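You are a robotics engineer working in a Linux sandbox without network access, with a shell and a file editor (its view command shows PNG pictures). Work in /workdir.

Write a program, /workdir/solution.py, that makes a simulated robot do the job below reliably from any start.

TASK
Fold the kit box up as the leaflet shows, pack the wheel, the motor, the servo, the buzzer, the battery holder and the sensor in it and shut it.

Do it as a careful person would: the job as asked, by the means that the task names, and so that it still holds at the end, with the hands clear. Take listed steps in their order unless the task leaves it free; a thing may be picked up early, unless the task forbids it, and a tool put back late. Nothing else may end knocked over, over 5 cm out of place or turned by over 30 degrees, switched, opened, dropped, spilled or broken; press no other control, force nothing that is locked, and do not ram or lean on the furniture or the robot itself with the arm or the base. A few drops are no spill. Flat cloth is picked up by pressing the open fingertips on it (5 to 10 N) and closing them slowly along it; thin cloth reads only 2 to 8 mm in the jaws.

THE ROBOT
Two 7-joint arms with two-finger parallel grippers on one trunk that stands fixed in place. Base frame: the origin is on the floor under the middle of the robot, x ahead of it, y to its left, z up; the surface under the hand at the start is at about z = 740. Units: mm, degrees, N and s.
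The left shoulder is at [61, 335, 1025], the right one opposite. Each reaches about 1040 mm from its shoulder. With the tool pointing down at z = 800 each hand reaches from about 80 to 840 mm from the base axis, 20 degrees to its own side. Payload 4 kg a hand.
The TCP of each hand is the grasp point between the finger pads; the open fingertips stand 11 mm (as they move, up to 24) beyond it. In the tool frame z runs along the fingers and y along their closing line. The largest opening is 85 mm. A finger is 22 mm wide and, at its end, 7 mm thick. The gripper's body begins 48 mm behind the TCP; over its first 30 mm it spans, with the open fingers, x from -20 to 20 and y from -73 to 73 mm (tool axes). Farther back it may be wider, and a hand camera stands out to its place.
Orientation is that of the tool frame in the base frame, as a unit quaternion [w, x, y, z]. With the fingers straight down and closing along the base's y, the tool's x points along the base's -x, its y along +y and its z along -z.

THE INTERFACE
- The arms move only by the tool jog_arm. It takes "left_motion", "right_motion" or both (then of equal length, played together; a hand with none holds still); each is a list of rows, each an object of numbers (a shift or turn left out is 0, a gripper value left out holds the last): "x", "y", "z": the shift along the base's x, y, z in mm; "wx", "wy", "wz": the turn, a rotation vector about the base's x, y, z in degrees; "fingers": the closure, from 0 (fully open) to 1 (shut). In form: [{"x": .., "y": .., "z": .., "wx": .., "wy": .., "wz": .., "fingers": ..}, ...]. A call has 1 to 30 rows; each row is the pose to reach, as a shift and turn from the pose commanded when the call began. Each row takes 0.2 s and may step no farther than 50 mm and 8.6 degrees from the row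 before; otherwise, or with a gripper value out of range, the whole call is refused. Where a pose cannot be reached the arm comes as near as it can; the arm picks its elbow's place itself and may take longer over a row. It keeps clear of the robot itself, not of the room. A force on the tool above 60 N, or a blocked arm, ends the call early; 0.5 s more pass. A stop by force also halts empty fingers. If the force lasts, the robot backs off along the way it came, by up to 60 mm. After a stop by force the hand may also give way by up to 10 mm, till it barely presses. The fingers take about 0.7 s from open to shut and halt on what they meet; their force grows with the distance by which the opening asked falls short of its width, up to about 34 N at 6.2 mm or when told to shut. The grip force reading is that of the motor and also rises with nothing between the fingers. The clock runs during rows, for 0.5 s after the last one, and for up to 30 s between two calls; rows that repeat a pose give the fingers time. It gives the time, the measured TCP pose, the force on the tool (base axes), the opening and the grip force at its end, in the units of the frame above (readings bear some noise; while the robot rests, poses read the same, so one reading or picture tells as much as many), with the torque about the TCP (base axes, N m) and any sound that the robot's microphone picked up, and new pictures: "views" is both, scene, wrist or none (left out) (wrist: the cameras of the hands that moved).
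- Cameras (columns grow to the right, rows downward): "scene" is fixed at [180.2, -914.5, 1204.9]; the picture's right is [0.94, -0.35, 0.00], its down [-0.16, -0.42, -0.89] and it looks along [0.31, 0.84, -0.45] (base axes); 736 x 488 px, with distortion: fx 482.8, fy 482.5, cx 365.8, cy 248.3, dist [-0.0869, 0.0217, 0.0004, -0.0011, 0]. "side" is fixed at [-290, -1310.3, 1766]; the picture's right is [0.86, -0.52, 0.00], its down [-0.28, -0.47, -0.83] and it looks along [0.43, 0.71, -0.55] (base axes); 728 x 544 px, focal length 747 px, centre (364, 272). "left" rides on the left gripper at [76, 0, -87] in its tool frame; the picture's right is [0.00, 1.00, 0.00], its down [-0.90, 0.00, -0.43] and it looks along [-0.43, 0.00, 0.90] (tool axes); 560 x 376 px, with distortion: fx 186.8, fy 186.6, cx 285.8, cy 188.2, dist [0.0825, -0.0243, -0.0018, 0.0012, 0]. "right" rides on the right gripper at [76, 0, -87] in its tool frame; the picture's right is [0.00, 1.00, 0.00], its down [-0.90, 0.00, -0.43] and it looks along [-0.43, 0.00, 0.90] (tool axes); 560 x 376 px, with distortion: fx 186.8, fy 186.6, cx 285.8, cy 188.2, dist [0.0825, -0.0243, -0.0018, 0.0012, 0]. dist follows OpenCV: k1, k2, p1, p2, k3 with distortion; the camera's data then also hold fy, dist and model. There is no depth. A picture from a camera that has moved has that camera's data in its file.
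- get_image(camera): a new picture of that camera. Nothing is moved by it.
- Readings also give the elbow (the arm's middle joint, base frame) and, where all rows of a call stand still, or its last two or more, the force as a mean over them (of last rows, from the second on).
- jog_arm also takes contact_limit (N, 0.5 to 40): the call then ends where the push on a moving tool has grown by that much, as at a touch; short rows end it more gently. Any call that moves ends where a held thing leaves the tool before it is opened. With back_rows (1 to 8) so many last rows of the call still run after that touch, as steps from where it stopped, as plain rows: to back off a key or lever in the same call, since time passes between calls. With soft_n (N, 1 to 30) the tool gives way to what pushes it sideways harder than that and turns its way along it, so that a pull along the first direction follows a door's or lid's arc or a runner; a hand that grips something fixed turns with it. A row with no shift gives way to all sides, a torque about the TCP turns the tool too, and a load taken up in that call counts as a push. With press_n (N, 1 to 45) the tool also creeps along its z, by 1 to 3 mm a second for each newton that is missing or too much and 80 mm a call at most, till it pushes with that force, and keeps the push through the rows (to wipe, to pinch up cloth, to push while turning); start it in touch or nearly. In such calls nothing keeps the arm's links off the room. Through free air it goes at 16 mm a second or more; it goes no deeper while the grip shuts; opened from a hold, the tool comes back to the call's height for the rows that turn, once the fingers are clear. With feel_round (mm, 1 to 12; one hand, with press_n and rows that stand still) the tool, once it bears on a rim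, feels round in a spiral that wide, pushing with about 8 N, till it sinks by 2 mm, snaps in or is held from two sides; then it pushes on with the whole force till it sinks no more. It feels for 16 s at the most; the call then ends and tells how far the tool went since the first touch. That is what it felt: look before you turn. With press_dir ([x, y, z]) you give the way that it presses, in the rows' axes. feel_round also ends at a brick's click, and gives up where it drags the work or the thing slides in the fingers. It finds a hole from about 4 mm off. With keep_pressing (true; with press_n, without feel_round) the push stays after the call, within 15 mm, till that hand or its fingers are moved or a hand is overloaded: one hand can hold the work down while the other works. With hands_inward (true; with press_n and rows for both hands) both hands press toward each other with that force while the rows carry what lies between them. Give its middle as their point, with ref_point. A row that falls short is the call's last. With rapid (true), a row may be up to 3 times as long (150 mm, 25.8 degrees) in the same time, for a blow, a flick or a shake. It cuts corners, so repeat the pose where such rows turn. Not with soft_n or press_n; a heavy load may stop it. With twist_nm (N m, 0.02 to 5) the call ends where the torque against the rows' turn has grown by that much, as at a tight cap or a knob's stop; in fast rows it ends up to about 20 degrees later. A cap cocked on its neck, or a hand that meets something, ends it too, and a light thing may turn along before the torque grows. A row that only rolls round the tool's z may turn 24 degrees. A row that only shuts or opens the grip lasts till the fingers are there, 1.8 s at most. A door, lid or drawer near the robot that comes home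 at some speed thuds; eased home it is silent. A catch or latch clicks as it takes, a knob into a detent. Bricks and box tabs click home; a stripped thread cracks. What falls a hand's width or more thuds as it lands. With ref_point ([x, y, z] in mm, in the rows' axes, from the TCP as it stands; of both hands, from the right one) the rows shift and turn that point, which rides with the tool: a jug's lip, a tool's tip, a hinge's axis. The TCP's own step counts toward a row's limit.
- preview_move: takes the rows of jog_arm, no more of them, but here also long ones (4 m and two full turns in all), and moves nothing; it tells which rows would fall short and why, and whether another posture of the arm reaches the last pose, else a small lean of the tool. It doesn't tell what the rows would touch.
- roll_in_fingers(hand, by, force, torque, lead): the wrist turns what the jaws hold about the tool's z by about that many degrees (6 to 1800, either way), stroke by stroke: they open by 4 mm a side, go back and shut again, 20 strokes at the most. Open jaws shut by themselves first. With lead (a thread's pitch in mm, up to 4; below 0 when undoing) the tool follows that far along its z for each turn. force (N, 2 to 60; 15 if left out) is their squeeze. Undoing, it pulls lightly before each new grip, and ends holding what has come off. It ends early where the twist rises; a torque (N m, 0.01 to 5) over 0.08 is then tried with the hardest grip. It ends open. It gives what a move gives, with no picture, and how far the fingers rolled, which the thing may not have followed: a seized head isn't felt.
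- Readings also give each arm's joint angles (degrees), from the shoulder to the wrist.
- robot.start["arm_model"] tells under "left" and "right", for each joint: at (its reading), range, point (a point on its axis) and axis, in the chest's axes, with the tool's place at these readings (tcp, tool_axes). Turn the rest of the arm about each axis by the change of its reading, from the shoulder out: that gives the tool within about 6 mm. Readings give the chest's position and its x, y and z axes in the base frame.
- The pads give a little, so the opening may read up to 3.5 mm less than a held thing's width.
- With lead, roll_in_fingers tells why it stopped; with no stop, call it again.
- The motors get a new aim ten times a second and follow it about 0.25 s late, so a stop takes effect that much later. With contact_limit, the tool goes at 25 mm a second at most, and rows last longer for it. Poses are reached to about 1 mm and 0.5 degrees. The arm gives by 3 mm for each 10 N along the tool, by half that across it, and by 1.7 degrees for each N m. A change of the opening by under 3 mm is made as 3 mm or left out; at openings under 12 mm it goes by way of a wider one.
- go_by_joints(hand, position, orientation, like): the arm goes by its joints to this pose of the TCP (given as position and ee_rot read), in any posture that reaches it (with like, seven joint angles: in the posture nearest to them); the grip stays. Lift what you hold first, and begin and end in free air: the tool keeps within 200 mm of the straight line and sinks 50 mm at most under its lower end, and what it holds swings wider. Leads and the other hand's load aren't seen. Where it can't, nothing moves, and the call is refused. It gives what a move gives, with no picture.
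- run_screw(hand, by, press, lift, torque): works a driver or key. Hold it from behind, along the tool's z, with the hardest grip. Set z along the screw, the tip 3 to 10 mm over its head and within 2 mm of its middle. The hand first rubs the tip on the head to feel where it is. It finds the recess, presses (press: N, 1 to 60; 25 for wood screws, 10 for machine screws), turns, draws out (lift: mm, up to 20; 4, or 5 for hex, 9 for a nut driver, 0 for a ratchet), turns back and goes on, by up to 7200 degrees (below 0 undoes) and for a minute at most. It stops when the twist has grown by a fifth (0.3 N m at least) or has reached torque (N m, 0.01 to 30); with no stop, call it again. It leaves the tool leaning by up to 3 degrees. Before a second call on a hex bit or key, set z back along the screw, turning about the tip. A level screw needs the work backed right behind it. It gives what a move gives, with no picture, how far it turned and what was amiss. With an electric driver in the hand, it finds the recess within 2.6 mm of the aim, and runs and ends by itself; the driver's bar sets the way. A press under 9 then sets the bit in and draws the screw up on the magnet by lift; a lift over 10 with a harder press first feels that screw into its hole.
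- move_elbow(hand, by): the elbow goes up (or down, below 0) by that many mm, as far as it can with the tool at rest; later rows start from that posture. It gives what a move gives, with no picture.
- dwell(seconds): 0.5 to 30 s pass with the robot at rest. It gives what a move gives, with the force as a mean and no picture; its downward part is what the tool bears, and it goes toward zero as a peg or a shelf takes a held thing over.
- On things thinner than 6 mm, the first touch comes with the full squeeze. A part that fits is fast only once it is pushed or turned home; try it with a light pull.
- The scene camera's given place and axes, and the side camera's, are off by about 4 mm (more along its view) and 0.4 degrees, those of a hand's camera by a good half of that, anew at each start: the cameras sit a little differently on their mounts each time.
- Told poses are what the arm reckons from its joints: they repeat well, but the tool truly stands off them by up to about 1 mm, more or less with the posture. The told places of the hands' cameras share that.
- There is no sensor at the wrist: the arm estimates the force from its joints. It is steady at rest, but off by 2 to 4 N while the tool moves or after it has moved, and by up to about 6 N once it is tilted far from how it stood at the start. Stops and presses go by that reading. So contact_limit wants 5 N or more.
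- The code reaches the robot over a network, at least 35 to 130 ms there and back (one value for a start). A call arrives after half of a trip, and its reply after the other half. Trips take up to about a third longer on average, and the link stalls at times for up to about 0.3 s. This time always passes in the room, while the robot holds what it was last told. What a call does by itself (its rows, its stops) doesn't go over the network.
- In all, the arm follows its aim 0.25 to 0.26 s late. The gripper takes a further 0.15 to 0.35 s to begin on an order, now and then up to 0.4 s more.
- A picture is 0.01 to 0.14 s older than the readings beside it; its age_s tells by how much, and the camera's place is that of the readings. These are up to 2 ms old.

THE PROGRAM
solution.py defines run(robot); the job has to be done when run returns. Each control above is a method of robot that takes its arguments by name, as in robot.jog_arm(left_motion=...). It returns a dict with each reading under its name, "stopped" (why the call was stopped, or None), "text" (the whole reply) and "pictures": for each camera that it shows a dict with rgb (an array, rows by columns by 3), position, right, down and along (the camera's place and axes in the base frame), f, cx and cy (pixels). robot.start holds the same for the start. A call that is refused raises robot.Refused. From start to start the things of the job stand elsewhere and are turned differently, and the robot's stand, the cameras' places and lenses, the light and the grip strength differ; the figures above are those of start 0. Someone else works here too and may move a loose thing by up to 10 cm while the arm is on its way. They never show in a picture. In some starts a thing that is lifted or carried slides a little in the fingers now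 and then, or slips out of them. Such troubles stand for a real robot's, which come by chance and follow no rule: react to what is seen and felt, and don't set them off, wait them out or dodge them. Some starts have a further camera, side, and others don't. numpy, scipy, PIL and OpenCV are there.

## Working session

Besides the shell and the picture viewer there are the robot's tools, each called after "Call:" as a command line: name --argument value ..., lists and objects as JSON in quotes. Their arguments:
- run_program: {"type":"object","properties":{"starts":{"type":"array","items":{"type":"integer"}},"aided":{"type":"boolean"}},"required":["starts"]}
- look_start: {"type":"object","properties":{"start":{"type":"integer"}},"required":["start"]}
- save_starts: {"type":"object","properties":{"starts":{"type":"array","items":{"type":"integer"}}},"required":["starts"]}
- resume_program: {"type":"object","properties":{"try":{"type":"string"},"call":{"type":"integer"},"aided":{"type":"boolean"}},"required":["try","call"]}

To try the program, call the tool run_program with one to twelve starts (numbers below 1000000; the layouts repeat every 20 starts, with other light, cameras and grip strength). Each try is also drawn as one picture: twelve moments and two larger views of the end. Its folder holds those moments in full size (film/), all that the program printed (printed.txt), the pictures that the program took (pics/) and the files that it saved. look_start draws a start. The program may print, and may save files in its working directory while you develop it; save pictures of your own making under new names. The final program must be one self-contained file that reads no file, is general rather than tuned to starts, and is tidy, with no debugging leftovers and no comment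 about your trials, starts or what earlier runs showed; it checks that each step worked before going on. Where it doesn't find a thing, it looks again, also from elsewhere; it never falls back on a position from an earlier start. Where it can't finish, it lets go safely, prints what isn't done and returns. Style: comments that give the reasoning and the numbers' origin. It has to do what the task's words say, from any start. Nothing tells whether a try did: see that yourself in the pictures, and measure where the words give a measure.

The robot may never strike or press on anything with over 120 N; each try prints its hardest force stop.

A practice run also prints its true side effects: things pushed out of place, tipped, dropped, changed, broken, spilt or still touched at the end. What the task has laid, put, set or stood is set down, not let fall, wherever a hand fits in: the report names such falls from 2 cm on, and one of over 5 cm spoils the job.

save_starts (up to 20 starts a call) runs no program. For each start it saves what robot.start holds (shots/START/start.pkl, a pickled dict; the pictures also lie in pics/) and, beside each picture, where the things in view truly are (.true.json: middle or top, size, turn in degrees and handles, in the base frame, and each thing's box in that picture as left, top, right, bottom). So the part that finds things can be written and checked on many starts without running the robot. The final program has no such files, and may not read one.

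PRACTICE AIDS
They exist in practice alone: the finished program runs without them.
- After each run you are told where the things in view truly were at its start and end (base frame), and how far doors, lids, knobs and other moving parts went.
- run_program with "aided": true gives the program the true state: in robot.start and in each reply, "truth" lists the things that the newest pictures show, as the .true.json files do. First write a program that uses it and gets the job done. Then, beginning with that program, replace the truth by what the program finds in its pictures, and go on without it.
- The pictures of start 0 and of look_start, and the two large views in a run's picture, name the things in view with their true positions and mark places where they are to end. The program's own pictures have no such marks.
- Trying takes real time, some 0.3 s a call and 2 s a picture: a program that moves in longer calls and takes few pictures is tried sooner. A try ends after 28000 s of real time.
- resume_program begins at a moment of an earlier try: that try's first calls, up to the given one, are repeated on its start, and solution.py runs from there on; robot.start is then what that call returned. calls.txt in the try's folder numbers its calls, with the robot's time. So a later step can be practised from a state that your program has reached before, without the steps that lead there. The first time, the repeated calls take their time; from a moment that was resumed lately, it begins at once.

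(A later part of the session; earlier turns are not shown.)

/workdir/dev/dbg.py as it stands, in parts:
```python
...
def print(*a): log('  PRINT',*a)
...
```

View /workdir/v/m.png

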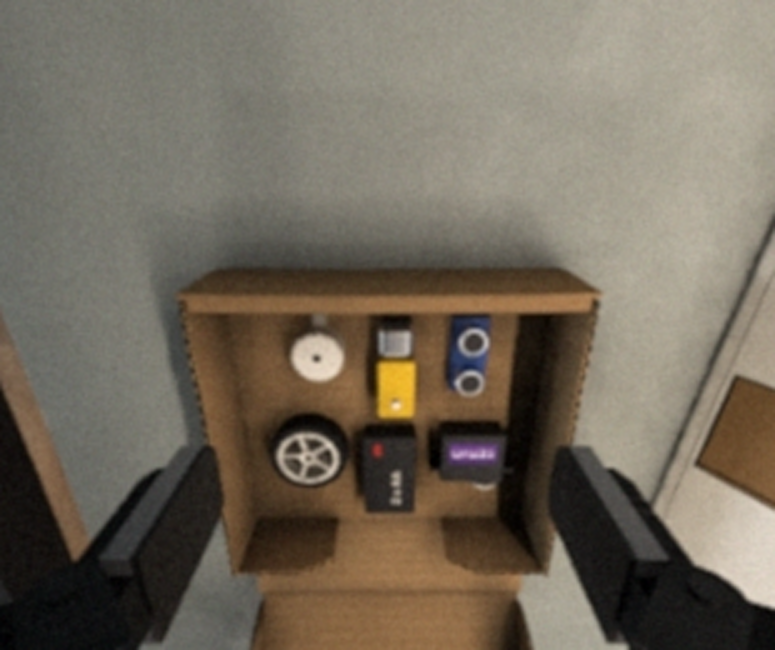

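Call:
run_program --starts '[49,50,51,53,54,55,56,58,72,77,126,135]'

```text
start 49: the program ran to its end; ended at 1143 s after 513 calls; force stops 0; side effects: none; picture: runs/089_start49/film.png
truly, at the start (base frame, mm): kit box middle [462.0, -133.0, 741.0], turned 175.0 degrees; wheel middle [343.0, 239.0, 758.0], turned 80.0 degrees; kit box inside top [462.0, -135.0, 743.0], turned 175.0 degrees; motor middle [433.0, 225.0, 760.0], turned 172.0 degrees; servo middle [448.0, 303.0, 759.0], turned 167.0 degrees; buzzer middle [358.0, 322.0, 758.0], turned 165.0 degrees; battery holder middle [528.0, 207.0, 758.0], turned 168.0 degrees; sensor middle [543.0, 286.0, 758.0], turned 173.0 degrees; kit box left side middle [585.0, -144.0, 741.0], turned to 0.0 degrees (shut 90.0, open 0.0); box leaflet middle [750.0, -75.0, 873.0], turned -96.0 degrees; kit box left front ear middle [595.0, -27.0, 741.0], turned to -0.0 degrees (shut 90.0, open 0.0); kit box front wall middle [472.0, -15.0, 741.0], turned to -0.0 degrees (shut 90.0, open 0.0); kit box wall top middle [475.0, 14.0, 741.0], turned to -0.0 degrees (shut 90.0, open 0.0); goods board middle [449.0, 263.0, 744.0], turned 80.0 degrees; kit box inner wall middle [478.0, 44.0, 741.0], turned to -0.0 degrees (shut 90.0, open 0.0); kit box left back ear middle [574.0, -261.0, 741.0], turned to 0.0 degrees (shut 90.0, open 0.0)
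truly, at the end (base frame, mm): kit box middle [455.0, -194.0, 741.0], turned 180.0 degrees; wheel middle [399.0, -217.0, 752.0], turned -20.0 degrees; kit box inside top [455.0, -195.0, 743.0], turned 180.0 degrees; motor middle [461.0, -155.0, 754.0], turned 89.0 degrees; servo middle [508.0, -220.0, 753.0], turned -180.0 degrees; buzzer middle [413.0, -148.0, 752.0], turned 91.0 degrees; battery holder middle [456.0, -236.0, 752.0], turned 89.0 degrees; sensor middle [503.0, -151.0, 752.0], turned 90.0 degrees; kit box right lid wing middle [363.0, -197.0, 772.0], turned to 88.0 degrees (shut 90.0, open 0.0); kit box right side middle [359.0, -193.0, 768.0], turned to 89.6 degrees (shut 90.0, open 0.0); kit box lid middle [455.0, -201.0, 793.0], turned to 93.2 degrees (shut 90.0, open 0.0); kit box right back ear middle [387.0, -282.0, 768.0], turned to 89.5 degrees (shut 90.0, open 0.0); kit box right front ear middle [389.0, -105.0, 768.0], turned to 89.6 degrees (shut 90.0, open 0.0); kit box wall top middle [456.0, -105.0, 794.0], turned to 92.9 degrees (shut 90.0, open 0.0); kit box back wall middle [455.0, -286.0, 768.0], turned to 87.7 degrees (shut 90.0, open 0.0); kit box lid flap middle [456.0, -113.0, 770.0], turned to 86.5 degrees (shut 90.0, open 0.0)
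truly, parts that move: kit box left side turns from 90 (shut) to 0 (open) degrees: 0 at the start, 0 to 151.7 on the way, 89.9 at the end; kit box left front ear turns from 90 (shut) to 0 (open) degrees: -0 at the start, -47 to 156.4 on the way, 89.6 at the end; kit box front wall turns from 90 (shut) to 0 (open) degrees: -0 at the start, -0 to 90.5 on the way, 89.5 at the end; kit box wall top turns from 90 (shut) to 0 (open) degrees: -0 at the start, -0 to 98.4 on the way, 92.9 at the end; kit box inner wall turns from 90 (shut) to 0 (open) degrees: -0 at the start, -0.3 to 108.3 on the way, 86.4 at the end; kit box left back ear turns from 90 (shut) to 0 (open) degrees: 0 at the start, -47 to 156 on the way, 89.5 at the end; kit box back wall turns from 90 (shut) to 0 (open) degrees: -0 at the start, -0 to 90.5 on the way, 87.7 at the end; kit box right side turns from 90 (shut) to 0 (open) degrees: 0 at the start, 0 to 148.1 on the way, 89.6 at the end
The grip on the wheel has failed.
The wheel isn't where it was seen.
The box is folded, packed and shut.

start 50: the program ran to its end; ended at 1092 s after 483 calls; force stops 0; side effects: none; picture: runs/089_start50/film.png
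truly, at the start (base frame, mm): kit box middle [521.0, -98.0, 741.0], turned 179.0 degrees; wheel middle [602.0, 301.0, 758.0], turned -77.0 degrees; kit box inside top [521.0, -100.0, 743.0], turned 179.0 degrees; motor middle [513.0, 278.0, 760.0], turned 15.0 degrees; servo middle [531.0, 201.0, 759.0], turned 10.0 degrees; buzzer middle [621.0, 219.0, 758.0], turned 8.0 degrees; battery holder middle [419.0, 256.0, 758.0], turned 11.0 degrees; sensor middle [438.0, 178.0, 758.0], turned 16.0 degrees; kit box right front ear middle [401.0, 22.0, 741.0], turned to -0.0 degrees (shut 90.0, open 0.0); kit box right side middle [398.0, -95.0, 741.0], turned to 0.0 degrees (shut 90.0, open 0.0); kit box front wall middle [524.0, 20.0, 741.0], turned to -0.0 degrees (shut 90.0, open 0.0); kit box wall top middle [525.0, 50.0, 741.0], turned to -0.0 degrees (shut 90.0, open 0.0); goods board middle [514.0, 237.0, 744.0], turned -77.0 degrees; kit box inner wall middle [526.0, 79.0, 741.0], turned to -0.0 degrees (shut 90.0, open 0.0); kit box right back ear middle [395.0, -213.0, 741.0], turned to 0.0 degrees (shut 90.0, open 0.0); kit box back wall middle [518.0, -216.0, 741.0], turned to -0.0 degrees (shut 90.0, open 0.0)
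truly, at the end (base frame, mm): kit box middle [459.0, -199.0, 741.0], turned 179.0 degrees; wheel middle [404.0, -223.0, 752.0], turned 179.0 degrees; kit box inside top [459.0, -201.0, 743.0], turned 179.0 degrees; motor middle [464.0, -164.0, 754.0], turned -90.0 degrees; servo middle [512.0, -225.0, 753.0], turned -1.0 degrees; battery holder middle [460.0, -240.0, 752.0], turned -91.0 degrees; sensor middle [506.0, -157.0, 752.0], turned -91.0 degrees; kit box right lid wing middle [367.0, -202.0, 773.0], turned to 88.0 degrees (shut 90.0, open 0.0); kit box right side middle [363.0, -198.0, 768.0], turned to 89.7 degrees (shut 90.0, open 0.0); kit box lid middle [459.0, -206.0, 794.0], turned to 92.9 degrees (shut 90.0, open 0.0); kit box right back ear middle [391.0, -287.0, 768.0], turned to 89.5 degrees (shut 90.0, open 0.0); kit box wall top middle [460.0, -110.0, 794.0], turned to 94.5 degrees (shut 90.0, open 0.0); kit box back wall middle [458.0, -292.0, 768.0], turned to 87.6 degrees (shut 90.0, open 0.0); kit box lid flap middle [460.0, -119.0, 771.0], turned to 86.9 degrees (shut 90.0, open 0.0); kit box inner wall middle [460.0, -114.0, 768.0], turned to 84.7 degrees (shut 90.0, open 0.0); kit box front wall middle [460.0, -107.0, 768.0], turned to 89.5 degrees (shut 90.0, open 0.0)
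truly, parts that move: kit box right front ear turns from 90 (shut) to 0 (open) degrees: -0 at the start, -33.4 to 155.9 on the way, 89.6 at the end; kit box right side turns from 90 (shut) to 0 (open) degrees: 0 at the start, 0 to 148.2 on the way, 89.7 at the end; kit box front wall turns from 90 (shut) to 0 (open) degrees: -0 at the start, -0 to 90.5 on the way, 89.5 at the end; kit box wall top turns from 90 (shut) to 0 (open) degrees: -0 at the start, -0 to 98.2 on the way, 94.5 at the end; kit box inner wall turns from 90 (shut) to 0 (open) degrees: -0 at the start, -0.7 to 108.2 on the way, 84.7 at the end; kit box right back ear turns from 90 (shut) to 0 (open) degrees: 0 at the start, -33.3 to 156.2 on the way, 89.5 at the end; kit box back wall turns from 90 (shut) to 0 (open) degrees: -0 at the start, -0 to 90.5 on the way, 87.6 at the end; kit box left side turns from 90 (shut) to 0 (open) degrees: 0 at the start, 0 to 151.1 on the way, 89.7 at the end
The box is folded, packed and shut.

start 51: the program ran to its end; ended at 1116 s after 484 calls; force stops 0; side effects: none; picture: runs/089_start51/film.png
truly, at the start (base frame, mm): kit box middle [477.0, -133.0, 741.0], turned 159.0 degrees; wheel middle [500.0, 188.0, 758.0], turned 130.0 degrees; kit box inside top [476.0, -135.0, 743.0], turned 159.0 degrees; motor middle [570.0, 248.0, 760.0], turned -138.0 degrees; servo middle [519.0, 309.0, 759.0], turned -143.0 degrees; buzzer middle [447.0, 253.0, 758.0], turned -145.0 degrees; battery holder middle [644.0, 310.0, 758.0], turned -142.0 degrees; sensor middle [593.0, 371.0, 758.0], turned -137.0 degrees; goods board middle [551.0, 284.0, 744.0], turned 130.0 degrees; kit box right front ear middle [404.0, 20.0, 741.0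], turned to -0.0 degrees (shut 90.0, open 0.0); kit box right side middle [362.0, -90.0, 741.0], turned to 0.0 degrees (shut 90.0, open 0.0); kit box front wall middle [519.0, -23.0, 741.0], turned to -0.0 degrees (shut 90.0, open 0.0); kit box wall top middle [530.0, 5.0, 741.0], turned to -0.0 degrees (shut 90.0, open 0.0); kit box inner wall middle [540.0, 32.0, 741.0], turned to -0.0 degrees (shut 90.0, open 0.0); kit box right back ear middle [320.0, -199.0, 741.0], turned to 0.0 degrees (shut 90.0, open 0.0); kit box back wall middle [435.0, -244.0, 741.0], turned to -0.0 degrees (shut 90.0, open 0.0)
truly, at the end (base frame, mm): kit box middle [461.0, -198.0, 741.0], turned 180.0 degrees; wheel middle [406.0, -221.0, 752.0], turned 145.0 degrees; kit box inside top [461.0, -200.0, 743.0], turned 180.0 degrees; motor middle [466.0, -159.0, 754.0], turned 90.0 degrees; servo middle [514.0, -224.0, 753.0], turned -178.0 degrees; buzzer middle [419.0, -153.0, 752.0], turned 92.0 degrees; battery holder middle [459.0, -236.0, 752.0], turned 90.0 degrees; sensor middle [509.0, -156.0, 752.0], turned -90.0 degrees; kit box right lid wing middle [369.0, -202.0, 773.0], turned to 91.8 degrees (shut 90.0, open 0.0); kit box right side middle [364.0, -198.0, 768.0], turned to 89.7 degrees (shut 90.0, open 0.0); kit box lid middle [461.0, -206.0, 794.0], turned to 92.9 degrees (shut 90.0, open 0.0); kit box right back ear middle [393.0, -287.0, 768.0], turned to 89.5 degrees (shut 90.0, open 0.0); kit box right front ear middle [393.0, -110.0, 768.0], turned to 89.6 degrees (shut 90.0, open 0.0); kit box wall top middle [461.0, -110.0, 794.0], turned to 93.8 degrees (shut 90.0, open 0.0); kit box back wall middle [461.0, -291.0, 768.0], turned to 87.7 degrees (shut 90.0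, open 0.0); kit box lid flap middle [461.0, -118.0, 771.0], turned to 86.8 degrees (shut 90.0, open 0.0)
truly, parts that move: kit box right front ear turns from 90 (shut) to 0 (open) degrees: -0 at the start, -30.8 to 156.5 on the way, 89.6 at the end; kit box right side turns from 90 (shut) to 0 (open) degrees: 0 at the start, 0 to 147.6 on the way, 89.7 at the end; kit box front wall turns from 90 (shut) to 0 (open) degrees: -0 at the start, -0 to 90.6 on the way, 89.5 at the end; kit box wall top turns from 90 (shut) to 0 (open) degrees: -0 at the start, -0 to 98.4 on the way, 93.8 at the end; kit box inner wall turns from 90 (shut) to 0 (open) degrees: -0 at the start, -0.2 to 109.1 on the way, 85.4 at the end; kit box right back ear turns from 90 (shut) to 0 (open) degrees: 0 at the start, -30.8 to 157.1 on the way, 89.5 at the end; kit box back wall turns from 90 (shut) to 0 (open) degrees: -0 at the start, -0 to 90.5 on the way, 87.7 at the end; kit box left back ear turns from 90 (shut) to 0 (open) degrees: 0 at the start, -46.3 to 155.6 on the way, 89.5 at the end
The box is folded, packed and shut.

start 53: the program ran to its end; ended at 1175 s after 503 calls; force stops 0; side effects: none; picture: runs/089_start53/film.png
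truly, at the start (base frame, mm): kit box middle [454.0, -42.0, 741.0], turned 161.0 degrees; wheel middle [488.0, 441.0, 758.0], turned -23.0 degrees; kit box inside top [454.0, -44.0, 743.0], turned 161.0 degrees; motor middle [454.0, 356.0, 760.0], turned 69.0 degrees; servo middle [527.0, 324.0, 759.0], turned 64.0 degrees; buzzer middle [566.0, 408.0, 758.0], turned 62.0 degrees; battery holder middle [417.0, 267.0, 758.0], turned 65.0 degrees; sensor middle [490.0, 236.0, 758.0], turned 70.0 degrees; kit box right side middle [338.0, -2.0, 741.0], turned to 0.0 degrees (shut 90.0, open 0.0); kit box right front ear middle [377.0, 109.0, 741.0], turned to -0.0 degrees (shut 90.0, open 0.0); kit box front wall middle [493.0, 69.0, 741.0], turned to -0.0 degrees (shut 90.0, open 0.0); kit box right back ear middle [299.0, -112.0, 741.0], turned to 0.0 degrees (shut 90.0, open 0.0); kit box wall top middle [503.0, 97.0, 741.0], turned to -0.0 degrees (shut 90.0, open 0.0); kit box back wall middle [415.0, -154.0, 741.0], turned to -0.0 degrees (shut 90.0, open 0.0); kit box inner wall middle [513.0, 125.0, 741.0], turned to -0.0 degrees (shut 90.0, open 0.0); goods board middle [488.0, 332.0, 744.0], turned -23.0 degrees
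truly, at the end (base frame, mm): kit box middle [457.0, -200.0, 741.0], turned 179.0 degrees; wheel middle [403.0, -224.0, 752.0], turned -37.0 degrees; kit box inside top [457.0, -201.0, 743.0], turned 179.0 degrees; motor middle [462.0, -164.0, 754.0], turned 89.0 degrees; servo middle [512.0, -228.0, 753.0], turned -1.0 degrees; buzzer middle [417.0, -154.0, 752.0], turned 88.0 degrees; battery holder middle [459.0, -240.0, 752.0], turned 89.0 degrees; sensor middle [506.0, -158.0, 752.0], turned 89.0 degrees; kit box right lid wing middle [365.0, -202.0, 774.0], turned to 89.9 degrees (shut 90.0, open 0.0); kit box right side middle [361.0, -198.0, 768.0], turned to 89.7 degrees (shut 90.0, open 0.0); kit box lid middle [457.0, -207.0, 794.0], turned to 92.5 degrees (shut 90.0, open 0.0); kit box right back ear middle [389.0, -287.0, 768.0], turned to 89.5 degrees (shut 90.0, open 0.0); kit box right front ear middle [391.0, -110.0, 768.0], turned to 89.6 degrees (shut 90.0, open 0.0); kit box wall top middle [459.0, -111.0, 794.0], turned to 93.9 degrees (shut 90.0, open 0.0); kit box back wall middle [456.0, -292.0, 768.0], turned to 87.6 degrees (shut 90.0, open 0.0); kit box lid flap middle [459.0, -120.0, 772.0], turned to 87.2 degrees (shut 90.0, open 0.0)
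truly, parts that move: kit box right side turns from 90 (shut) to 0 (open) degrees: 0 at the start, 0 to 148.5 on the way, 89.7 at the end; kit box right front ear turns from 90 (shut) to 0 (open) degrees: -0 at the start, -34.6 to 156.1 on the way, 89.6 at the end; kit box front wall turns from 90 (shut) to 0 (open) degrees: -0 at the start, -0 to 90.6 on the way, 89.5 at the end; kit box right back ear turns from 90 (shut) to 0 (open) degrees: 0 at the start, -34.5 to 156.3 on the way, 89.5 at the end; kit box wall top turns from 90 (shut) to 0 (open) degrees: -0 at the start, -0.4 to 98.4 on the way, 93.9 at the end; kit box back wall turns from 90 (shut) to 0 (open) degrees: -0 at the start, -0 to 90.5 on the way, 87.6 at the end; kit box inner wall turns from 90 (shut) to 0 (open) degrees: -0 at the start, -1.2 to 109.3 on the way, 85.3 at the end; kit box left back ear turns from 90 (shut) to 0 (open) degrees: 0 at the start, -47.2 to 156.6 on the way, 89.5 at the end
The buzzer isn't where it was seen.
The box is folded, packed and shut.

start 54: the program ran to its end; ended at 1199 s after 531 calls; force stops 0; side effects: none; picture: runs/089_start54/film.png
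truly, at the start (base frame, mm): kit box middle [441.0, -39.0, 741.0], turned -173.0 degrees; wheel middle [552.0, 321.0, 758.0], turned -144.0 degrees; kit box inside top [441.0, -41.0, 743.0], turned -173.0 degrees; motor middle [497.0, 394.0, 760.0], turned -52.0 degrees; servo middle [433.0, 348.0, 759.0], turned -57.0 degrees; buzzer middle [484.0, 272.0, 758.0], turned -59.0 degrees; battery holder middle [440.0, 472.0, 758.0], turned -56.0 degrees; sensor middle [376.0, 425.0, 758.0], turned -51.0 degrees; goods board middle [460.0, 377.0, 744.0], turned -144.0 degrees; kit box right side middle [318.0, -54.0, 741.0], turned to 0.0 degrees (shut 90.0, open 0.0); kit box front wall middle [427.0, 78.0, 741.0], turned to -0.0 degrees (shut 90.0, open 0.0); kit box right front ear middle [305.0, 63.0, 741.0], turned to -0.0 degrees (shut 90.0, open 0.0); kit box wall top middle [423.0, 108.0, 741.0], turned to -0.0 degrees (shut 90.0, open 0.0); kit box inner wall middle [420.0, 137.0, 741.0], turned to -0.0 degrees (shut 90.0, open 0.0); kit box back wall middle [455.0, -157.0, 741.0], turned to -0.0 degrees (shut 90.0, open 0.0); kit box right back ear middle [333.0, -171.0, 741.0], turned to 0.0 degrees (shut 90.0, open 0.0)
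truly, at the end (base frame, mm): kit box middle [458.0, -196.0, 741.0], turned 180.0 degrees; wheel middle [399.0, -220.0, 752.0], turned -144.0 degrees; kit box inside top [458.0, -198.0, 743.0], turned 180.0 degrees; motor middle [463.0, -162.0, 754.0], turned -90.0 degrees; servo middle [511.0, -213.0, 761.0], turned -179.0 degrees; buzzer middle [416.0, -149.0, 752.0], turned -91.0 degrees; battery holder middle [457.0, -238.0, 752.0], turned 0.0 degrees; sensor middle [506.0, -154.0, 752.0], turned -90.0 degrees; kit box right lid wing middle [367.0, -200.0, 773.0], turned to 92.0 degrees (shut 90.0, open 0.0); kit box right side middle [361.0, -196.0, 768.0], turned to 89.8 degrees (shut 90.0, open 0.0); kit box lid middle [458.0, -203.0, 794.0], turned to 92.8 degrees (shut 90.0, open 0.0); kit box right back ear middle [390.0, -284.0, 768.0], turned to 89.5 degrees (shut 90.0, open 0.0); kit box right front ear middle [391.0, -108.0, 768.0], turned to 89.6 degrees (shut 90.0, open 0.0); kit box wall top middle [458.0, -108.0, 794.0], turned to 94.7 degrees (shut 90.0, open 0.0); kit box back wall middle [457.0, -289.0, 768.0], turned to 87.7 degrees (shut 90.0, open 0.0); kit box lid flap middle [458.0, -116.0, 771.0], turned to 86.9 degrees (shut 90.0, open 0.0)
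truly, parts that move: kit box right side turns from 90 (shut) to 0 (open) degrees: 0 at the start, 0 to 148.5 on the way, 89.8 at the end; kit box front wall turns from 90 (shut) to 0 (open) degrees: -0 at the start, -0 to 90.5 on the way, 89.5 at the end; kit box right front ear turns from 90 (shut) to 0 (open) degrees: -0 at the start, -34.6 to 155.6 on the way, 89.6 at the end; kit box wall top turns from 90 (shut) to 0 (open) degrees: -0 at the start, -0 to 97.4 on the way, 94.7 at the end; kit box inner wall turns from 90 (shut) to 0 (open) degrees: -0 at the start, -0.3 to 109 on the way, 84.6 at the end; kit box back wall turns from 90 (shut) to 0 (open) degrees: -0 at the start, -0 to 90.5 on the way, 87.7 at the end; kit box right back ear turns from 90 (shut) to 0 (open) degrees: 0 at the start, -34.6 to 156.3 on the way, 89.5 at the end; kit box left back ear turns from 90 (shut) to 0 (open) degrees: 0 at the start, -48.7 to 156.2 on the way, 89.5 at the end
The grip on the battery holder has failed.
The battery holder isn't where it was seen.
The box is folded, packed and shut.

start 55: the program ran to its end; ended at 1119 s after 501 calls; force stops 0; side effects: none; picture: runs/089_start55/film.png
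truly, at the start (base frame, mm): kit box middle [412.0, -80.0, 741.0], turned -164.0 degrees; wheel middle [518.0, 267.0, 758.0], turned -90.0 degrees; kit box inside top [413.0, -82.0, 743.0], turned -164.0 degrees; motor middle [427.0, 265.0, 760.0], turned 2.0 degrees; servo middle [427.0, 186.0, 759.0], turned -3.0 degrees; buzzer middle [518.0, 183.0, 758.0], turned -5.0 degrees; battery holder middle [330.0, 264.0, 758.0], turned -2.0 degrees; sensor middle [330.0, 184.0, 758.0], turned 3.0 degrees; kit box front wall middle [380.0, 34.0, 741.0], turned to -0.0 degrees (shut 90.0, open 0.0); kit box wall top middle [371.0, 62.0, 741.0], turned to -0.0 degrees (shut 90.0, open 0.0); kit box right side middle [294.0, -114.0, 741.0], turned to 0.0 degrees (shut 90.0, open 0.0); kit box right front ear middle [262.0, -1.0, 741.0], turned to -0.0 degrees (shut 90.0, open 0.0); kit box inner wall middle [363.0, 91.0, 741.0], turned to -0.0 degrees (shut 90.0, open 0.0); kit box left side middle [531.0, -46.0, 741.0], turned to 0.0 degrees (shut 90.0, open 0.0); kit box left front ear middle [498.0, 67.0, 741.0], turned to -0.0 degrees (shut 90.0, open 0.0); kit box back wall middle [445.0, -194.0, 741.0], turned to -0.0 degrees (shut 90.0, open 0.0)
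truly, at the end (base frame, mm): kit box middle [459.0, -199.0, 741.0], turned -180.0 degrees; wheel middle [405.0, -223.0, 752.0], turned -180.0 degrees; kit box inside top [459.0, -200.0, 743.0], turned -180.0 degrees; motor middle [463.0, -163.0, 754.0], turned -89.0 degrees; servo middle [513.0, -225.0, 753.0], turned 0.0 degrees; buzzer middle [417.0, -153.0, 752.0], turned -93.0 degrees; battery holder middle [461.0, -239.0, 752.0], turned -89.0 degrees; sensor middle [506.0, -156.0, 752.0], turned -89.0 degrees; kit box right lid wing middle [368.0, -203.0, 773.0], turned to 91.0 degrees (shut 90.0, open 0.0); kit box right side middle [363.0, -199.0, 768.0], turned to 89.7 degrees (shut 90.0, open 0.0); kit box lid middle [459.0, -206.0, 793.0], turned to 93.0 degrees (shut 90.0, open 0.0); kit box right back ear middle [392.0, -287.0, 768.0], turned to 89.5 degrees (shut 90.0, open 0.0); kit box right front ear middle [392.0, -110.0, 768.0], turned to 89.6 degrees (shut 90.0, open 0.0); kit box wall top middle [459.0, -110.0, 794.0], turned to 94.3 degrees (shut 90.0, open 0.0); kit box back wall middle [460.0, -291.0, 768.0], turned to 87.7 degrees (shut 90.0, open 0.0); kit box lid flap middle [459.0, -118.0, 770.0], turned to 86.8 degrees (shut 90.0, open 0.0)
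truly, parts that move: kit box front wall turns from 90 (shut) to 0 (open) degrees: -0 at the start, -0 to 90.5 on the way, 89.5 at the end; kit box wall top turns from 90 (shut) to 0 (open) degrees: -0 at the start, -0.3 to 98.1 on the way, 94.3 at the end; kit box right side turns from 90 (shut) to 0 (open) degrees: 0 at the start, 0 to 147.9 on the way, 89.7 at the end; kit box right front ear turns from 90 (shut) to 0 (open) degrees: -0 at the start, -32.3 to 156 on the way, 89.6 at the end; kit box inner wall turns from 90 (shut) to 0 (open) degrees: -0 at the start, -1.1 to 108.7 on the way, 84.9 at the end; kit box left side turns from 90 (shut) to 0 (open) degrees: 0 at the start, 0 to 154.5 on the way, 89.8 at the end; kit box left front ear turns from 90 (shut) to 0 (open) degrees: -0 at the start, -57 to 156.6 on the way, 89.6 at the end; kit box back wall turns from 90 (shut) to 0 (open) degrees: -0 at the start, -0 to 90.5 on the way, 87.7 at the end
The box is folded, packed and shut.

start 56: the program ran to its end; ended at 1170 s after 501 calls; force stops 0; side effects: none; picture: runs/089_start56/film.png
truly, at the start (base frame, mm): kit box middle [382.0, -95.0, 741.0], turned 168.0 degrees; wheel middle [469.0, 286.0, 758.0], turned -84.0 degrees; kit box inside top [382.0, -97.0, 743.0], turned 168.0 degrees; motor middle [378.0, 275.0, 760.0], turned 8.0 degrees; servo middle [386.0, 196.0, 759.0], turned 3.0 degrees; buzzer middle [478.0, 203.0, 758.0], turned 1.0 degrees; battery holder middle [282.0, 265.0, 758.0], turned 4.0 degrees; sensor middle [291.0, 185.0, 758.0], turned 9.0 degrees; kit box left front ear middle [527.0, -6.0, 741.0], turned to -0.0 degrees (shut 90.0, open 0.0); kit box front wall middle [407.0, 21.0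, 741.0], turned to -0.0 degrees (shut 90.0, open 0.0); kit box wall top middle [413.0, 50.0, 741.0], turned to -0.0 degrees (shut 90.0, open 0.0); kit box left side middle [502.0, -121.0, 741.0], turned to 0.0 degrees (shut 90.0, open 0.0); kit box inner wall middle [419.0, 79.0, 741.0], turned to -0.0 degrees (shut 90.0, open 0.0); goods board middle [374.0, 234.0, 744.0], turned -84.0 degrees; kit box right front ear middle [286.0, 46.0, 741.0], turned to -0.0 degrees (shut 90.0, open 0.0); kit box right side middle [262.0, -69.0, 741.0], turned to 0.0 degrees (shut 90.0, open 0.0)
truly, at the end (base frame, mm): kit box middle [450.0, -198.0, 741.0], turned -180.0 degrees; wheel middle [396.0, -222.0, 752.0], turned -144.0 degrees; kit box inside top [450.0, -200.0, 743.0], turned -180.0 degrees; motor middle [455.0, -164.0, 754.0], turned -90.0 degrees; servo middle [504.0, -224.0, 753.0], turned 0.0 degrees; buzzer middle [408.0, -152.0, 752.0], turned -100.0 degrees; battery holder middle [451.0, -236.0, 752.0], turned 90.0 degrees; sensor middle [497.0, -153.0, 752.0], turned 90.0 degrees; kit box right lid wing middle [359.0, -202.0, 773.0], turned to 90.6 degrees (shut 90.0, open 0.0); kit box right side middle [354.0, -198.0, 768.0], turned to 89.7 degrees (shut 90.0, open 0.0); kit box lid middle [450.0, -205.0, 794.0], turned to 92.8 degrees (shut 90.0, open 0.0); kit box right back ear middle [383.0, -287.0, 768.0], turned to 89.5 degrees (shut 90.0, open 0.0); kit box right front ear middle [383.0, -110.0, 768.0], turned to 89.6 degrees (shut 90.0, open 0.0); kit box wall top middle [450.0, -109.0, 794.0], turned to 94.1 degrees (shut 90.0, open 0.0); kit box back wall middle [451.0, -291.0, 768.0], turned to 87.6 degrees (shut 90.0, open 0.0); kit box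 lid flap middle [450.0, -118.0, 771.0], turned to 87.0 degrees (shut 90.0, open 0.0)
truly, parts that move: kit box left front ear turns from 90 (shut) to 0 (open) degrees: -0 at the start, -62.4 to 156.5 on the way, 89.6 at the end; kit box front wall turns from 90 (shut) to 0 (open) degrees: -0 at the start, -0 to 90.5 on the way, 89.5 at the end; kit box wall top turns from 90 (shut) to 0 (open) degrees: -0 at the start, -0 to 98.4 on the way, 94.1 at the end; kit box left side turns from 90 (shut) to 0 (open) degrees: 0 at the start, 0 to 156.1 on the way, 89.9 at the end; kit box inner wall turns from 90 (shut) to 0 (open) degrees: -0 at the start, -0.4 to 108.9 on the way, 85.1 at the end; kit box right front ear turns from 90 (shut) to 0 (open) degrees: -0 at the start, -36.3 to 156.4 on the way, 89.6 at the end; kit box right side turns from 90 (shut) to 0 (open) degrees: 0 at the start, 0 to 148.9 on the way, 89.7 at the end; kit box back wall turns from 90 (shut) to 0 (open) degrees: -0 at the start, -0 to 90.5 on the way, 87.6 at the end
The box is folded, packed and shut.

start 58: the program ran to its end; ended at 1176 s after 504 calls; force stops 0; side effects: none; picture: runs/089_start58/film.png
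truly, at the start (base frame, mm): kit box middle [376.0, -79.0, 741.0], turned -179.0 degrees; wheel middle [544.0, 255.0, 758.0], turned -131.0 degrees; kit box inside top [376.0, -81.0, 743.0], turned -179.0 degrees; motor middle [473.0, 314.0, 760.0], turned -39.0 degrees; servo middle [421.0, 254.0, 759.0], turned -44.0 degrees; buzzer middle [488.0, 192.0, 758.0], turned -46.0 degrees; battery holder middle [401.0, 377.0, 758.0], turned -43.0 degrees; sensor middle [348.0, 317.0, 758.0], turned -38.0 degrees; kit box front wall middle [374.0, 39.0, 741.0], turned to -0.0 degrees (shut 90.0, open 0.0); kit box wall top middle [374.0, 69.0, 741.0], turned to -0.0 degrees (shut 90.0, open 0.0); kit box inner wall middle [373.0, 98.0, 741.0], turned to -0.0 degrees (shut 90.0, open 0.0); goods board middle [441.0, 289.0, 744.0], turned -131.0 degrees; kit box left front ear middle [497.0, 40.0, 741.0], turned to -0.0 degrees (shut 90.0, open 0.0); kit box right front ear middle [251.0, 37.0, 741.0], turned to -0.0 degrees (shut 90.0, open 0.0); kit box left side middle [499.0, -78.0, 741.0], turned to 0.0 degrees (shut 90.0, open 0.0); kit box right side middle [253.0, -81.0, 741.0], turned to 0.0 degrees (shut 90.0, open 0.0)
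truly, at the end (base frame, mm): kit box middle [445.0, -198.0, 741.0], turned 180.0 degrees; wheel middle [392.0, -222.0, 752.0], turned -145.0 degrees; kit box inside top [445.0, -200.0, 743.0], turned 180.0 degrees; motor middle [450.0, -163.0, 754.0], turned -90.0 degrees; servo middle [498.0, -225.0, 753.0], turned 0.0 degrees; buzzer middle [404.0, -152.0, 752.0], turned -88.0 degrees; battery holder middle [447.0, -238.0, 752.0], turned -90.0 degrees; sensor middle [492.0, -155.0, 752.0], turned -90.0 degrees; kit box right lid wing middle [355.0, -202.0, 773.0], turned to 94.0 degrees (shut 90.0, open 0.0); kit box right side middle [349.0, -198.0, 768.0], turned to 89.7 degrees (shut 90.0, open 0.0); kit box lid middle [445.0, -205.0, 794.0], turned to 92.8 degrees (shut 90.0, open 0.0); kit box right back ear middle [378.0, -287.0, 768.0], turned to 89.5 degrees (shut 90.0, open 0.0); kit box right front ear middle [378.0, -110.0, 768.0], turned to 89.6 degrees (shut 90.0, open 0.0); kit box wall top middle [446.0, -110.0, 794.0], turned to 93.7 degrees (shut 90.0, open 0.0); kit box back wall middle [445.0, -291.0, 768.0], turned to 87.7 degrees (shut 90.0, open 0.0); kit box lid flap middle [446.0, -118.0, 771.0], turned to 87.0 degrees (shut 90.0, open 0.0)
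truly, parts that move: kit box front wall turns from 90 (shut) to 0 (open) degrees: -0 at the start, -0 to 90.5 on the way, 89.5 at the end; kit box wall top turns from 90 (shut) to 0 (open) degrees: -0 at the start, -0 to 98.2 on the way, 93.7 at the end; kit box inner wall turns from 90 (shut) to 0 (open) degrees: -0 at the start, -0.5 to 109.2 on the way, 85.6 at the end; kit box left front ear turns from 90 (shut) to 0 (open) degrees: -0 at the start, -59.4 to 156.6 on the way, 89.6 at the end; kit box right front ear turns from 90 (shut) to 0 (open) degrees: -0 at the start, -43.1 to 155.9 on the way, 89.6 at the end; kit box left side turns from 90 (shut) to 0 (open) degrees: 0 at the start, 0 to 155.2 on the way, 89.7 at the end; kit box right side turns from 90 (shut) to 0 (open) degrees: 0 at the start, 0 to 150.5 on the way, 89.7 at the end; kit box back wall turns from 90 (shut) to 0 (open) degrees: -0 at the start, -0 to 90.5 on the way, 87.7 at the end
The box is folded, packed and shut.

start 72: the program ran to its end; ended at 1139 s after 504 calls; force stops 0; side effects: none; picture: runs/089_start72/film.png
truly, at the start (base frame, mm): kit box middle [398.0, -117.0, 741.0], turned 180.0 degrees; wheel middle [494.0, 358.0, 758.0], turned -69.0 degrees; kit box inside top [398.0, -119.0, 743.0], turned 180.0 degrees; motor middle [409.0, 323.0, 760.0], turned 23.0 degrees; servo middle [438.0, 249.0, 759.0], turned 18.0 degrees; buzzer middle [525.0, 280.0, 758.0], turned 16.0 degrees; battery holder middle [320.0, 287.0, 758.0], turned 19.0 degrees; sensor middle [349.0, 213.0, 758.0], turned 24.0 degrees; goods board middle [416.0, 282.0, 744.0], turned -69.0 degrees; kit box front wall middle [398.0, 1.0, 741.0], turned to -0.0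 degrees (shut 90.0, open 0.0); kit box wall top middle [399.0, 31.0, 741.0], turned to -0.0 degrees (shut 90.0, open 0.0); kit box inner wall middle [399.0, 60.0, 741.0], turned to -0.0 degrees (shut 90.0, open 0.0); kit box right front ear middle [275.0, 0.0, 741.0], turned to -0.0 degrees (shut 90.0, open 0.0); kit box right side middle [275.0, -117.0, 741.0], turned to 0.0 degrees (shut 90.0, open 0.0); kit box left front ear middle [521.0, 0.0, 741.0], turned to -0.0 degrees (shut 90.0, open 0.0); kit box left side middle [521.0, -118.0, 741.0], turned to 0.0 degrees (shut 90.0, open 0.0)
truly, at the end (base frame, mm): kit box middle [460.0, -195.0, 741.0], turned -180.0 degrees; wheel middle [407.0, -220.0, 752.0], turned -134.0 degrees; kit box inside top [460.0, -196.0, 743.0], turned -180.0 degrees; motor middle [464.0, -158.0, 754.0], turned -89.0 degrees; servo middle [514.0, -221.0, 753.0], turned 1.0 degrees; buzzer middle [419.0, -150.0, 752.0], turned -92.0 degrees; battery holder middle [461.0, -232.0, 752.0], turned -90.0 degrees; sensor middle [508.0, -151.0, 752.0], turned 90.0 degrees; kit box right lid wing middle [369.0, -199.0, 773.0], turned to 92.5 degrees (shut 90.0, open 0.0); kit box right side middle [364.0, -195.0, 768.0], turned to 89.6 degrees (shut 90.0, open 0.0); kit box lid middle [460.0, -202.0, 793.0], turned to 93.0 degrees (shut 90.0, open 0.0); kit box right back ear middle [393.0, -283.0, 768.0], turned to 89.5 degrees (shut 90.0, open 0.0); kit box right front ear middle [392.0, -107.0, 768.0], turned to 89.6 degrees (shut 90.0, open 0.0); kit box wall top middle [460.0, -106.0, 794.0], turned to 93.1 degrees (shut 90.0, open 0.0); kit box back wall middle [461.0, -287.0, 768.0], turned to 87.7 degrees (shut 90.0, open 0.0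); kit box lid flap middle [460.0, -114.0, 770.0], turned to 86.8 degrees (shut 90.0, open 0.0)
truly, parts that move: kit box front wall turns from 90 (shut) to 0 (open) degrees: -0 at the start, -0 to 90.5 on the way, 89.5 at the end; kit box wall top turns from 90 (shut) to 0 (open) degrees: -0 at the start, -0.7 to 98.2 on the way, 93.1 at the end; kit box inner wall turns from 90 (shut) to 0 (open) degrees: -0 at the start, -0.8 to 108.7 on the way, 86.2 at the end; kit box right front ear turns from 90 (shut) to 0 (open) degrees: -0 at the start, -31.5 to 155.9 on the way, 89.6 at the end; kit box right side turns from 90 (shut) to 0 (open) degrees: 0 at the start, 0 to 147.8 on the way, 89.6 at the end; kit box left front ear turns from 90 (shut) to 0 (open) degrees: -0 at the start, -57.4 to 156.8 on the way, 89.6 at the end; kit box left side turns from 90 (shut) to 0 (open) degrees: 0 at the start, 0 to 154.6 on the way, 89.7 at the end; kit box back wall turns from 90 (shut) to 0 (open) degrees: -0 at the start, -0 to 90.5 on the way, 87.7 at the end
The box is folded, packed and shut.

start 77: the program ran to its end; ended at 1109 s after 501 calls; force stops 0; side effects: none; picture: runs/089_start77/film.png
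truly, at the start (base frame, mm): kit box middle [458.0, -98.0, 741.0], turned -179.0 degrees; wheel middle [369.0, 191.0, 758.0], turned 88.0 degrees; kit box inside top [458.0, -100.0, 743.0], turned -179.0 degrees; motor middle [460.0, 190.0, 760.0], turned 180.0 degrees; servo middle [464.0, 269.0, 759.0], turned 175.0 degrees; buzzer middle [372.0, 275.0, 758.0], turned 173.0 degrees; battery holder middle [557.0, 186.0, 758.0], turned 176.0 degrees; sensor middle [560.0, 266.0, 758.0], turned -179.0 degrees; kit box front wall middle [455.0, 20.0, 741.0], turned to -0.0 degrees (shut 90.0, open 0.0); kit box wall top middle [454.0, 50.0, 741.0], turned to -0.0 degrees (shut 90.0, open 0.0); kit box inner wall middle [454.0, 79.0, 741.0], turned to -0.0 degrees (shut 90.0, open 0.0); kit box left front ear middle [578.0, 22.0, 741.0], turned to -0.0 degrees (shut 90.0, open 0.0); kit box left side middle [581.0, -95.0, 741.0], turned to 0.0 degrees (shut 90.0, open 0.0); kit box right front ear middle [332.0, 16.0, 741.0], turned to -0.0 degrees (shut 90.0, open 0.0); kit box right side middle [335.0, -101.0, 741.0], turned to 0.0 degrees (shut 90.0, open 0.0); kit box back wall middle [461.0, -217.0, 741.0], turned to -0.0 degrees (shut 90.0, open 0.0)
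truly, at the end (base frame, mm): kit box middle [457.0, -198.0, 741.0], turned 180.0 degrees; wheel middle [404.0, -222.0, 752.0], turned 73.0 degrees; kit box inside top [457.0, -199.0, 743.0], turned 180.0 degrees; motor middle [462.0, -159.0, 754.0], turned 90.0 degrees; servo middle [510.0, -224.0, 753.0], turned 180.0 degrees; buzzer middle [417.0, -151.0, 752.0], turned 90.0 degrees; battery holder middle [460.0, -235.0, 752.0], turned 90.0 degrees; sensor middle [505.0, -155.0, 752.0], turned 90.0 degrees; kit box right lid wing middle [365.0, -201.0, 773.0], turned to 90.8 degrees (shut 90.0, open 0.0); kit box right side middle [361.0, -197.0, 768.0], turned to 89.7 degrees (shut 90.0, open 0.0); kit box lid middle [457.0, -205.0, 794.0], turned to 92.8 degrees (shut 90.0, open 0.0); kit box right back ear middle [390.0, -286.0, 768.0], turned to 89.5 degrees (shut 90.0, open 0.0); kit box right front ear middle [390.0, -109.0, 768.0], turned to 89.6 degrees (shut 90.0, open 0.0); kit box wall top middle [457.0, -109.0, 794.0], turned to 94.2 degrees (shut 90.0, open 0.0); kit box back wall middle [457.0, -290.0, 768.0], turned to 87.6 degrees (shut 90.0, open 0.0); kit box lid flap middle [457.0, -117.0, 771.0], turned to 86.9 degrees (shut 90.0, open 0.0)
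truly, parts that move: kit box front wall turns from 90 (shut) to 0 (open) degrees: -0 at the start, -0 to 90.6 on the way, 89.5 at the end; kit box wall top turns from 90 (shut) to 0 (open) degrees: -0 at the start, -0 to 98.4 on the way, 94.2 at the end; kit box inner wall turns from 90 (shut) to 0 (open) degrees: -0 at the start, -0.4 to 109.5 on the way, 85 at the end; kit box left front ear turns from 90 (shut) to 0 (open) degrees: -0 at the start, -44.1 to 156.5 on the way, 89.6 at the end; kit box left side turns from 90 (shut) to 0 (open) degrees: 0 at the start, 0 to 151 on the way, 89.9 at the end; kit box right front ear turns from 90 (shut) to 0 (open) degrees: -0 at the start, -34.8 to 155.4 on the way, 89.6 at the end; kit box right side turns from 90 (shut) to 0 (open) degrees: 0 at the start, 0 to 148.5 on the way, 89.7 at the end; kit box back wall turns from 90 (shut) to 0 (open) degrees: -0 at the start, -0 to 90.5 on the way, 87.6 at the end
The box is folded, packed and shut.

start 126: the program ran to its end; ended at 1152 s after 511 calls; force stops 0; side effects: none; picture: runs/089_start126/film.png
truly, at the start (base frame, mm): kit box middle [454.0, -112.0, 741.0], turned -158.0 degrees; wheel middle [541.0, 137.0, 758.0], turned 157.0 degrees; kit box inside top [454.0, -113.0, 743.0], turned -158.0 degrees; motor middle [575.0, 222.0, 760.0], turned -111.0 degrees; servo middle [503.0, 254.0, 759.0], turned -116.0 degrees; buzzer middle [464.0, 171.0, 758.0], turned -118.0 degrees; battery holder middle [614.0, 311.0, 758.0], turned -115.0 degrees; sensor middle [540.0, 342.0, 758.0], turned -110.0 degrees; kit box front wall middle [410.0, -2.0, 741.0], turned to -0.0 degrees (shut 90.0, open 0.0); kit box left side middle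 [568.0, -66.0, 741.0], turned to 0.0 degrees (shut 90.0, open 0.0); kit box right side middle [339.0, -157.0, 741.0], turned to 0.0 degrees (shut 90.0, open 0.0); kit box wall top middle [398.0, 26.0, 741.0], turned to -0.0 degrees (shut 90.0, open 0.0); kit box back wall middle [498.0, -221.0, 741.0], turned to -0.0 degrees (shut 90.0, open 0.0); goods board middle [542.0, 246.0, 744.0], turned 157.0 degrees; kit box left front ear middle [524.0, 43.0, 741.0], turned to -0.0 degrees (shut 90.0, open 0.0); kit box inner wall middle [387.0, 53.0, 741.0], turned to -0.0 degrees (shut 90.0, open 0.0)
truly, at the end (base frame, mm): kit box middle [459.0, -197.0, 741.0], turned 180.0 degrees; wheel middle [406.0, -221.0, 752.0], turned 144.0 degrees; kit box inside top [459.0, -199.0, 743.0], turned 180.0 degrees; motor middle [465.0, -163.0, 754.0], turned -90.0 degrees; servo middle [512.0, -224.0, 753.0], turned 180.0 degrees; buzzer middle [419.0, -151.0, 752.0], turned -92.0 degrees; battery holder middle [457.0, -238.0, 752.0], turned -90.0 degrees; sensor middle [508.0, -156.0, 752.0], turned -90.0 degrees; kit box right lid wing middle [368.0, -201.0, 773.0], turned to 90.6 degrees (shut 90.0, open 0.0); kit box right side middle [363.0, -197.0, 768.0], turned to 89.7 degrees (shut 90.0, open 0.0); kit box lid middle [459.0, -205.0, 793.0], turned to 93.0 degrees (shut 90.0, open 0.0); kit box right back ear middle [392.0, -286.0, 768.0], turned to 89.5 degrees (shut 90.0, open 0.0); kit box right front ear middle [392.0, -109.0, 768.0], turned to 89.6 degrees (shut 90.0, open 0.0); kit box wall top middle [460.0, -109.0, 795.0], turned to 90.0 degrees (shut 90.0, open 0.0); kit box back wall middle [459.0, -290.0, 768.0], turned to 87.6 degrees (shut 90.0, open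 0.0); kit box lid flap middle [460.0, -117.0, 770.0], turned to 86.7 degrees (shut 90.0, open 0.0)
truly, parts that move: kit box front wall turns from 90 (shut) to 0 (open) degrees: -0 at the start, -0 to 90.6 on the way, 89.5 at the end; kit box left side turns from 90 (shut) to 0 (open) degrees: 0 at the start, 0 to 153.4 on the way, 90 at the end; kit box right side turns from 90 (shut) to 0 (open) degrees: 0 at the start, 0 to 148.1 on the way, 89.7 at the end; kit box wall top turns from 90 (shut) to 0 (open) degrees: -0 at the start, -0 to 98.6 on the way, 90 at the end; kit box back wall turns from 90 (shut) to 0 (open) degrees: -0 at the start, -0 to 90.5 on the way, 87.6 at the end; kit box left front ear turns from 90 (shut) to 0 (open) degrees: -0 at the start, -53.1 to 156.7 on the way, 89.6 at the end; kit box inner wall turns from 90 (shut) to 0 (open) degrees: -0 at the start, -0 to 108.8 on the way, 89.2 at the end; kit box right back ear turns from 90 (shut) to 0 (open) degrees: 0 at the start, -32.7 to 156.6 on the way, 89.5 at the end
The grip on the servo has failed.
The servo isn't where it was seen.
The box is folded, packed and shut.

start 135: the program ran to its end; ended at 1135 s after 501 calls; force stops 0; side effects: none; picture: runs/089_start135/film.png
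truly, at the start (base frame, mm): kit box middle [412.0, -80.0, 741.0], turned -164.0 degrees; wheel middle [518.0, 267.0, 758.0], turned -90.0 degrees; kit box inside top [413.0, -81.0, 743.0], turned -164.0 degrees; motor middle [426.0, 265.0, 760.0], turned 2.0 degrees; servo middle [427.0, 186.0, 759.0], turned -3.0 degrees; buzzer middle [518.0, 183.0, 758.0], turned -5.0 degrees; battery holder middle [330.0, 264.0, 758.0], turned -2.0 degrees; sensor middle [330.0, 184.0, 758.0], turned 3.0 degrees; kit box front wall middle [379.0, 34.0, 741.0], turned to -0.0 degrees (shut 90.0, open 0.0); kit box wall top middle [371.0, 63.0, 741.0], turned to -0.0 degrees (shut 90.0, open 0.0); kit box right front ear middle [262.0, -1.0, 741.0], turned to -0.0 degrees (shut 90.0, open 0.0); kit box right side middle [294.0, -114.0, 741.0], turned to 0.0 degrees (shut 90.0, open 0.0); kit box inner wall middle [363.0, 91.0, 741.0], turned to -0.0 degrees (shut 90.0, open 0.0); kit box left front ear middle [498.0, 67.0, 741.0], turned to -0.0 degrees (shut 90.0, open 0.0); kit box left side middle [531.0, -45.0, 741.0], turned to 0.0 degrees (shut 90.0, open 0.0); kit box back wall middle [445.0, -193.0, 741.0], turned to -0.0 degrees (shut 90.0, open 0.0)
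truly, at the end (base frame, mm): kit box middle [459.0, -200.0, 741.0], turned -180.0 degrees; wheel middle [406.0, -224.0, 752.0], turned -180.0 degrees; kit box inside top [459.0, -201.0, 743.0], turned -180.0 degrees; motor middle [463.0, -165.0, 754.0], turned -90.0 degrees; servo middle [513.0, -226.0, 753.0], turned 0.0 degrees; buzzer middle [417.0, -153.0, 752.0], turned -88.0 degrees; battery holder middle [459.0, -238.0, 752.0], turned -90.0 degrees; sensor middle [507.0, -156.0, 752.0], turned -90.0 degrees; kit box right lid wing middle [367.0, -204.0, 773.0], turned to 90.5 degrees (shut 90.0, open 0.0); kit box right side middle [362.0, -200.0, 768.0], turned to 89.8 degrees (shut 90.0, open 0.0); kit box lid middle [459.0, -207.0, 794.0], turned to 92.8 degrees (shut 90.0, open 0.0); kit box right back ear middle [392.0, -288.0, 768.0], turned to 89.5 degrees (shut 90.0, open 0.0); kit box right front ear middle [391.0, -111.0, 768.0], turned to 89.6 degrees (shut 90.0, open 0.0); kit box wall top middle [459.0, -111.0, 794.0], turned to 94.6 degrees (shut 90.0, open 0.0); kit box back wall middle [459.0, -292.0, 768.0], turned to 87.6 degrees (shut 90.0, open 0.0); kit box lid flap middle [459.0, -119.0, 771.0], turned to 87.0 degrees (shut 90.0, open 0.0)
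truly, parts that move: kit box front wall turns from 90 (shut) to 0 (open) degrees: -0 at the start, -0 to 90.5 on the way, 89.5 at the end; kit box wall top turns from 90 (shut) to 0 (open) degrees: -0 at the start, -0.3 to 98.4 on the way, 94.6 at the end; kit box right front ear turns from 90 (shut) to 0 (open) degrees: -0 at the start, -32.6 to 156 on the way, 89.6 at the end; kit box right side turns from 90 (shut) to 0 (open) degrees: 0 at the start, 0 to 148 on the way, 89.8 at the end; kit box inner wall turns from 90 (shut) to 0 (open) degrees: -0 at the start, -1.2 to 108.8 on the way, 84.6 at the end; kit box left front ear turns from 90 (shut) to 0 (open) degrees: -0 at the start, -57.5 to 156.8 on the way, 89.6 at the end; kit box left side turns from 90 (shut) to 0 (open) degrees: 0 at the start, 0 to 154.7 on the way, 89.8 at the end; kit box back wall turns from 90 (shut) to 0 (open) degrees: -0 at the start, -0 to 90.5 on the way, 87.6 at the end
The box is folded, packed and shut.
```

```bash
cd /workdir; python3 - <<'E'
import cv2,glob,numpy as np,os
def L(r): return sorted(glob.glob(f'runs/{r}/pics/*_left.png'),key=lambda p:int(os.path.basename(p).split('_')[0]))
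print([os.path.basename(p)[:3] for p in L('089_start54')][-26:])
ims=[cv2.resize(cv2.imread(L(r)[-2])[120:290,180:400],None,fx=2.8,fy=2.8,interpolation=cv2.INTER_CUBIC) for r in('089_start54','089_start50')]
cv2.imwrite('v/m.png',np.hstack(ims))
E
```

```text
['219', '243', '250', '291', '294', '366', '400', '404', '411', '414', '430', '433', '449', '452', '468', '471', '487', '490', '506', '509', '524', '528', '543', '546', '551', '586']
```

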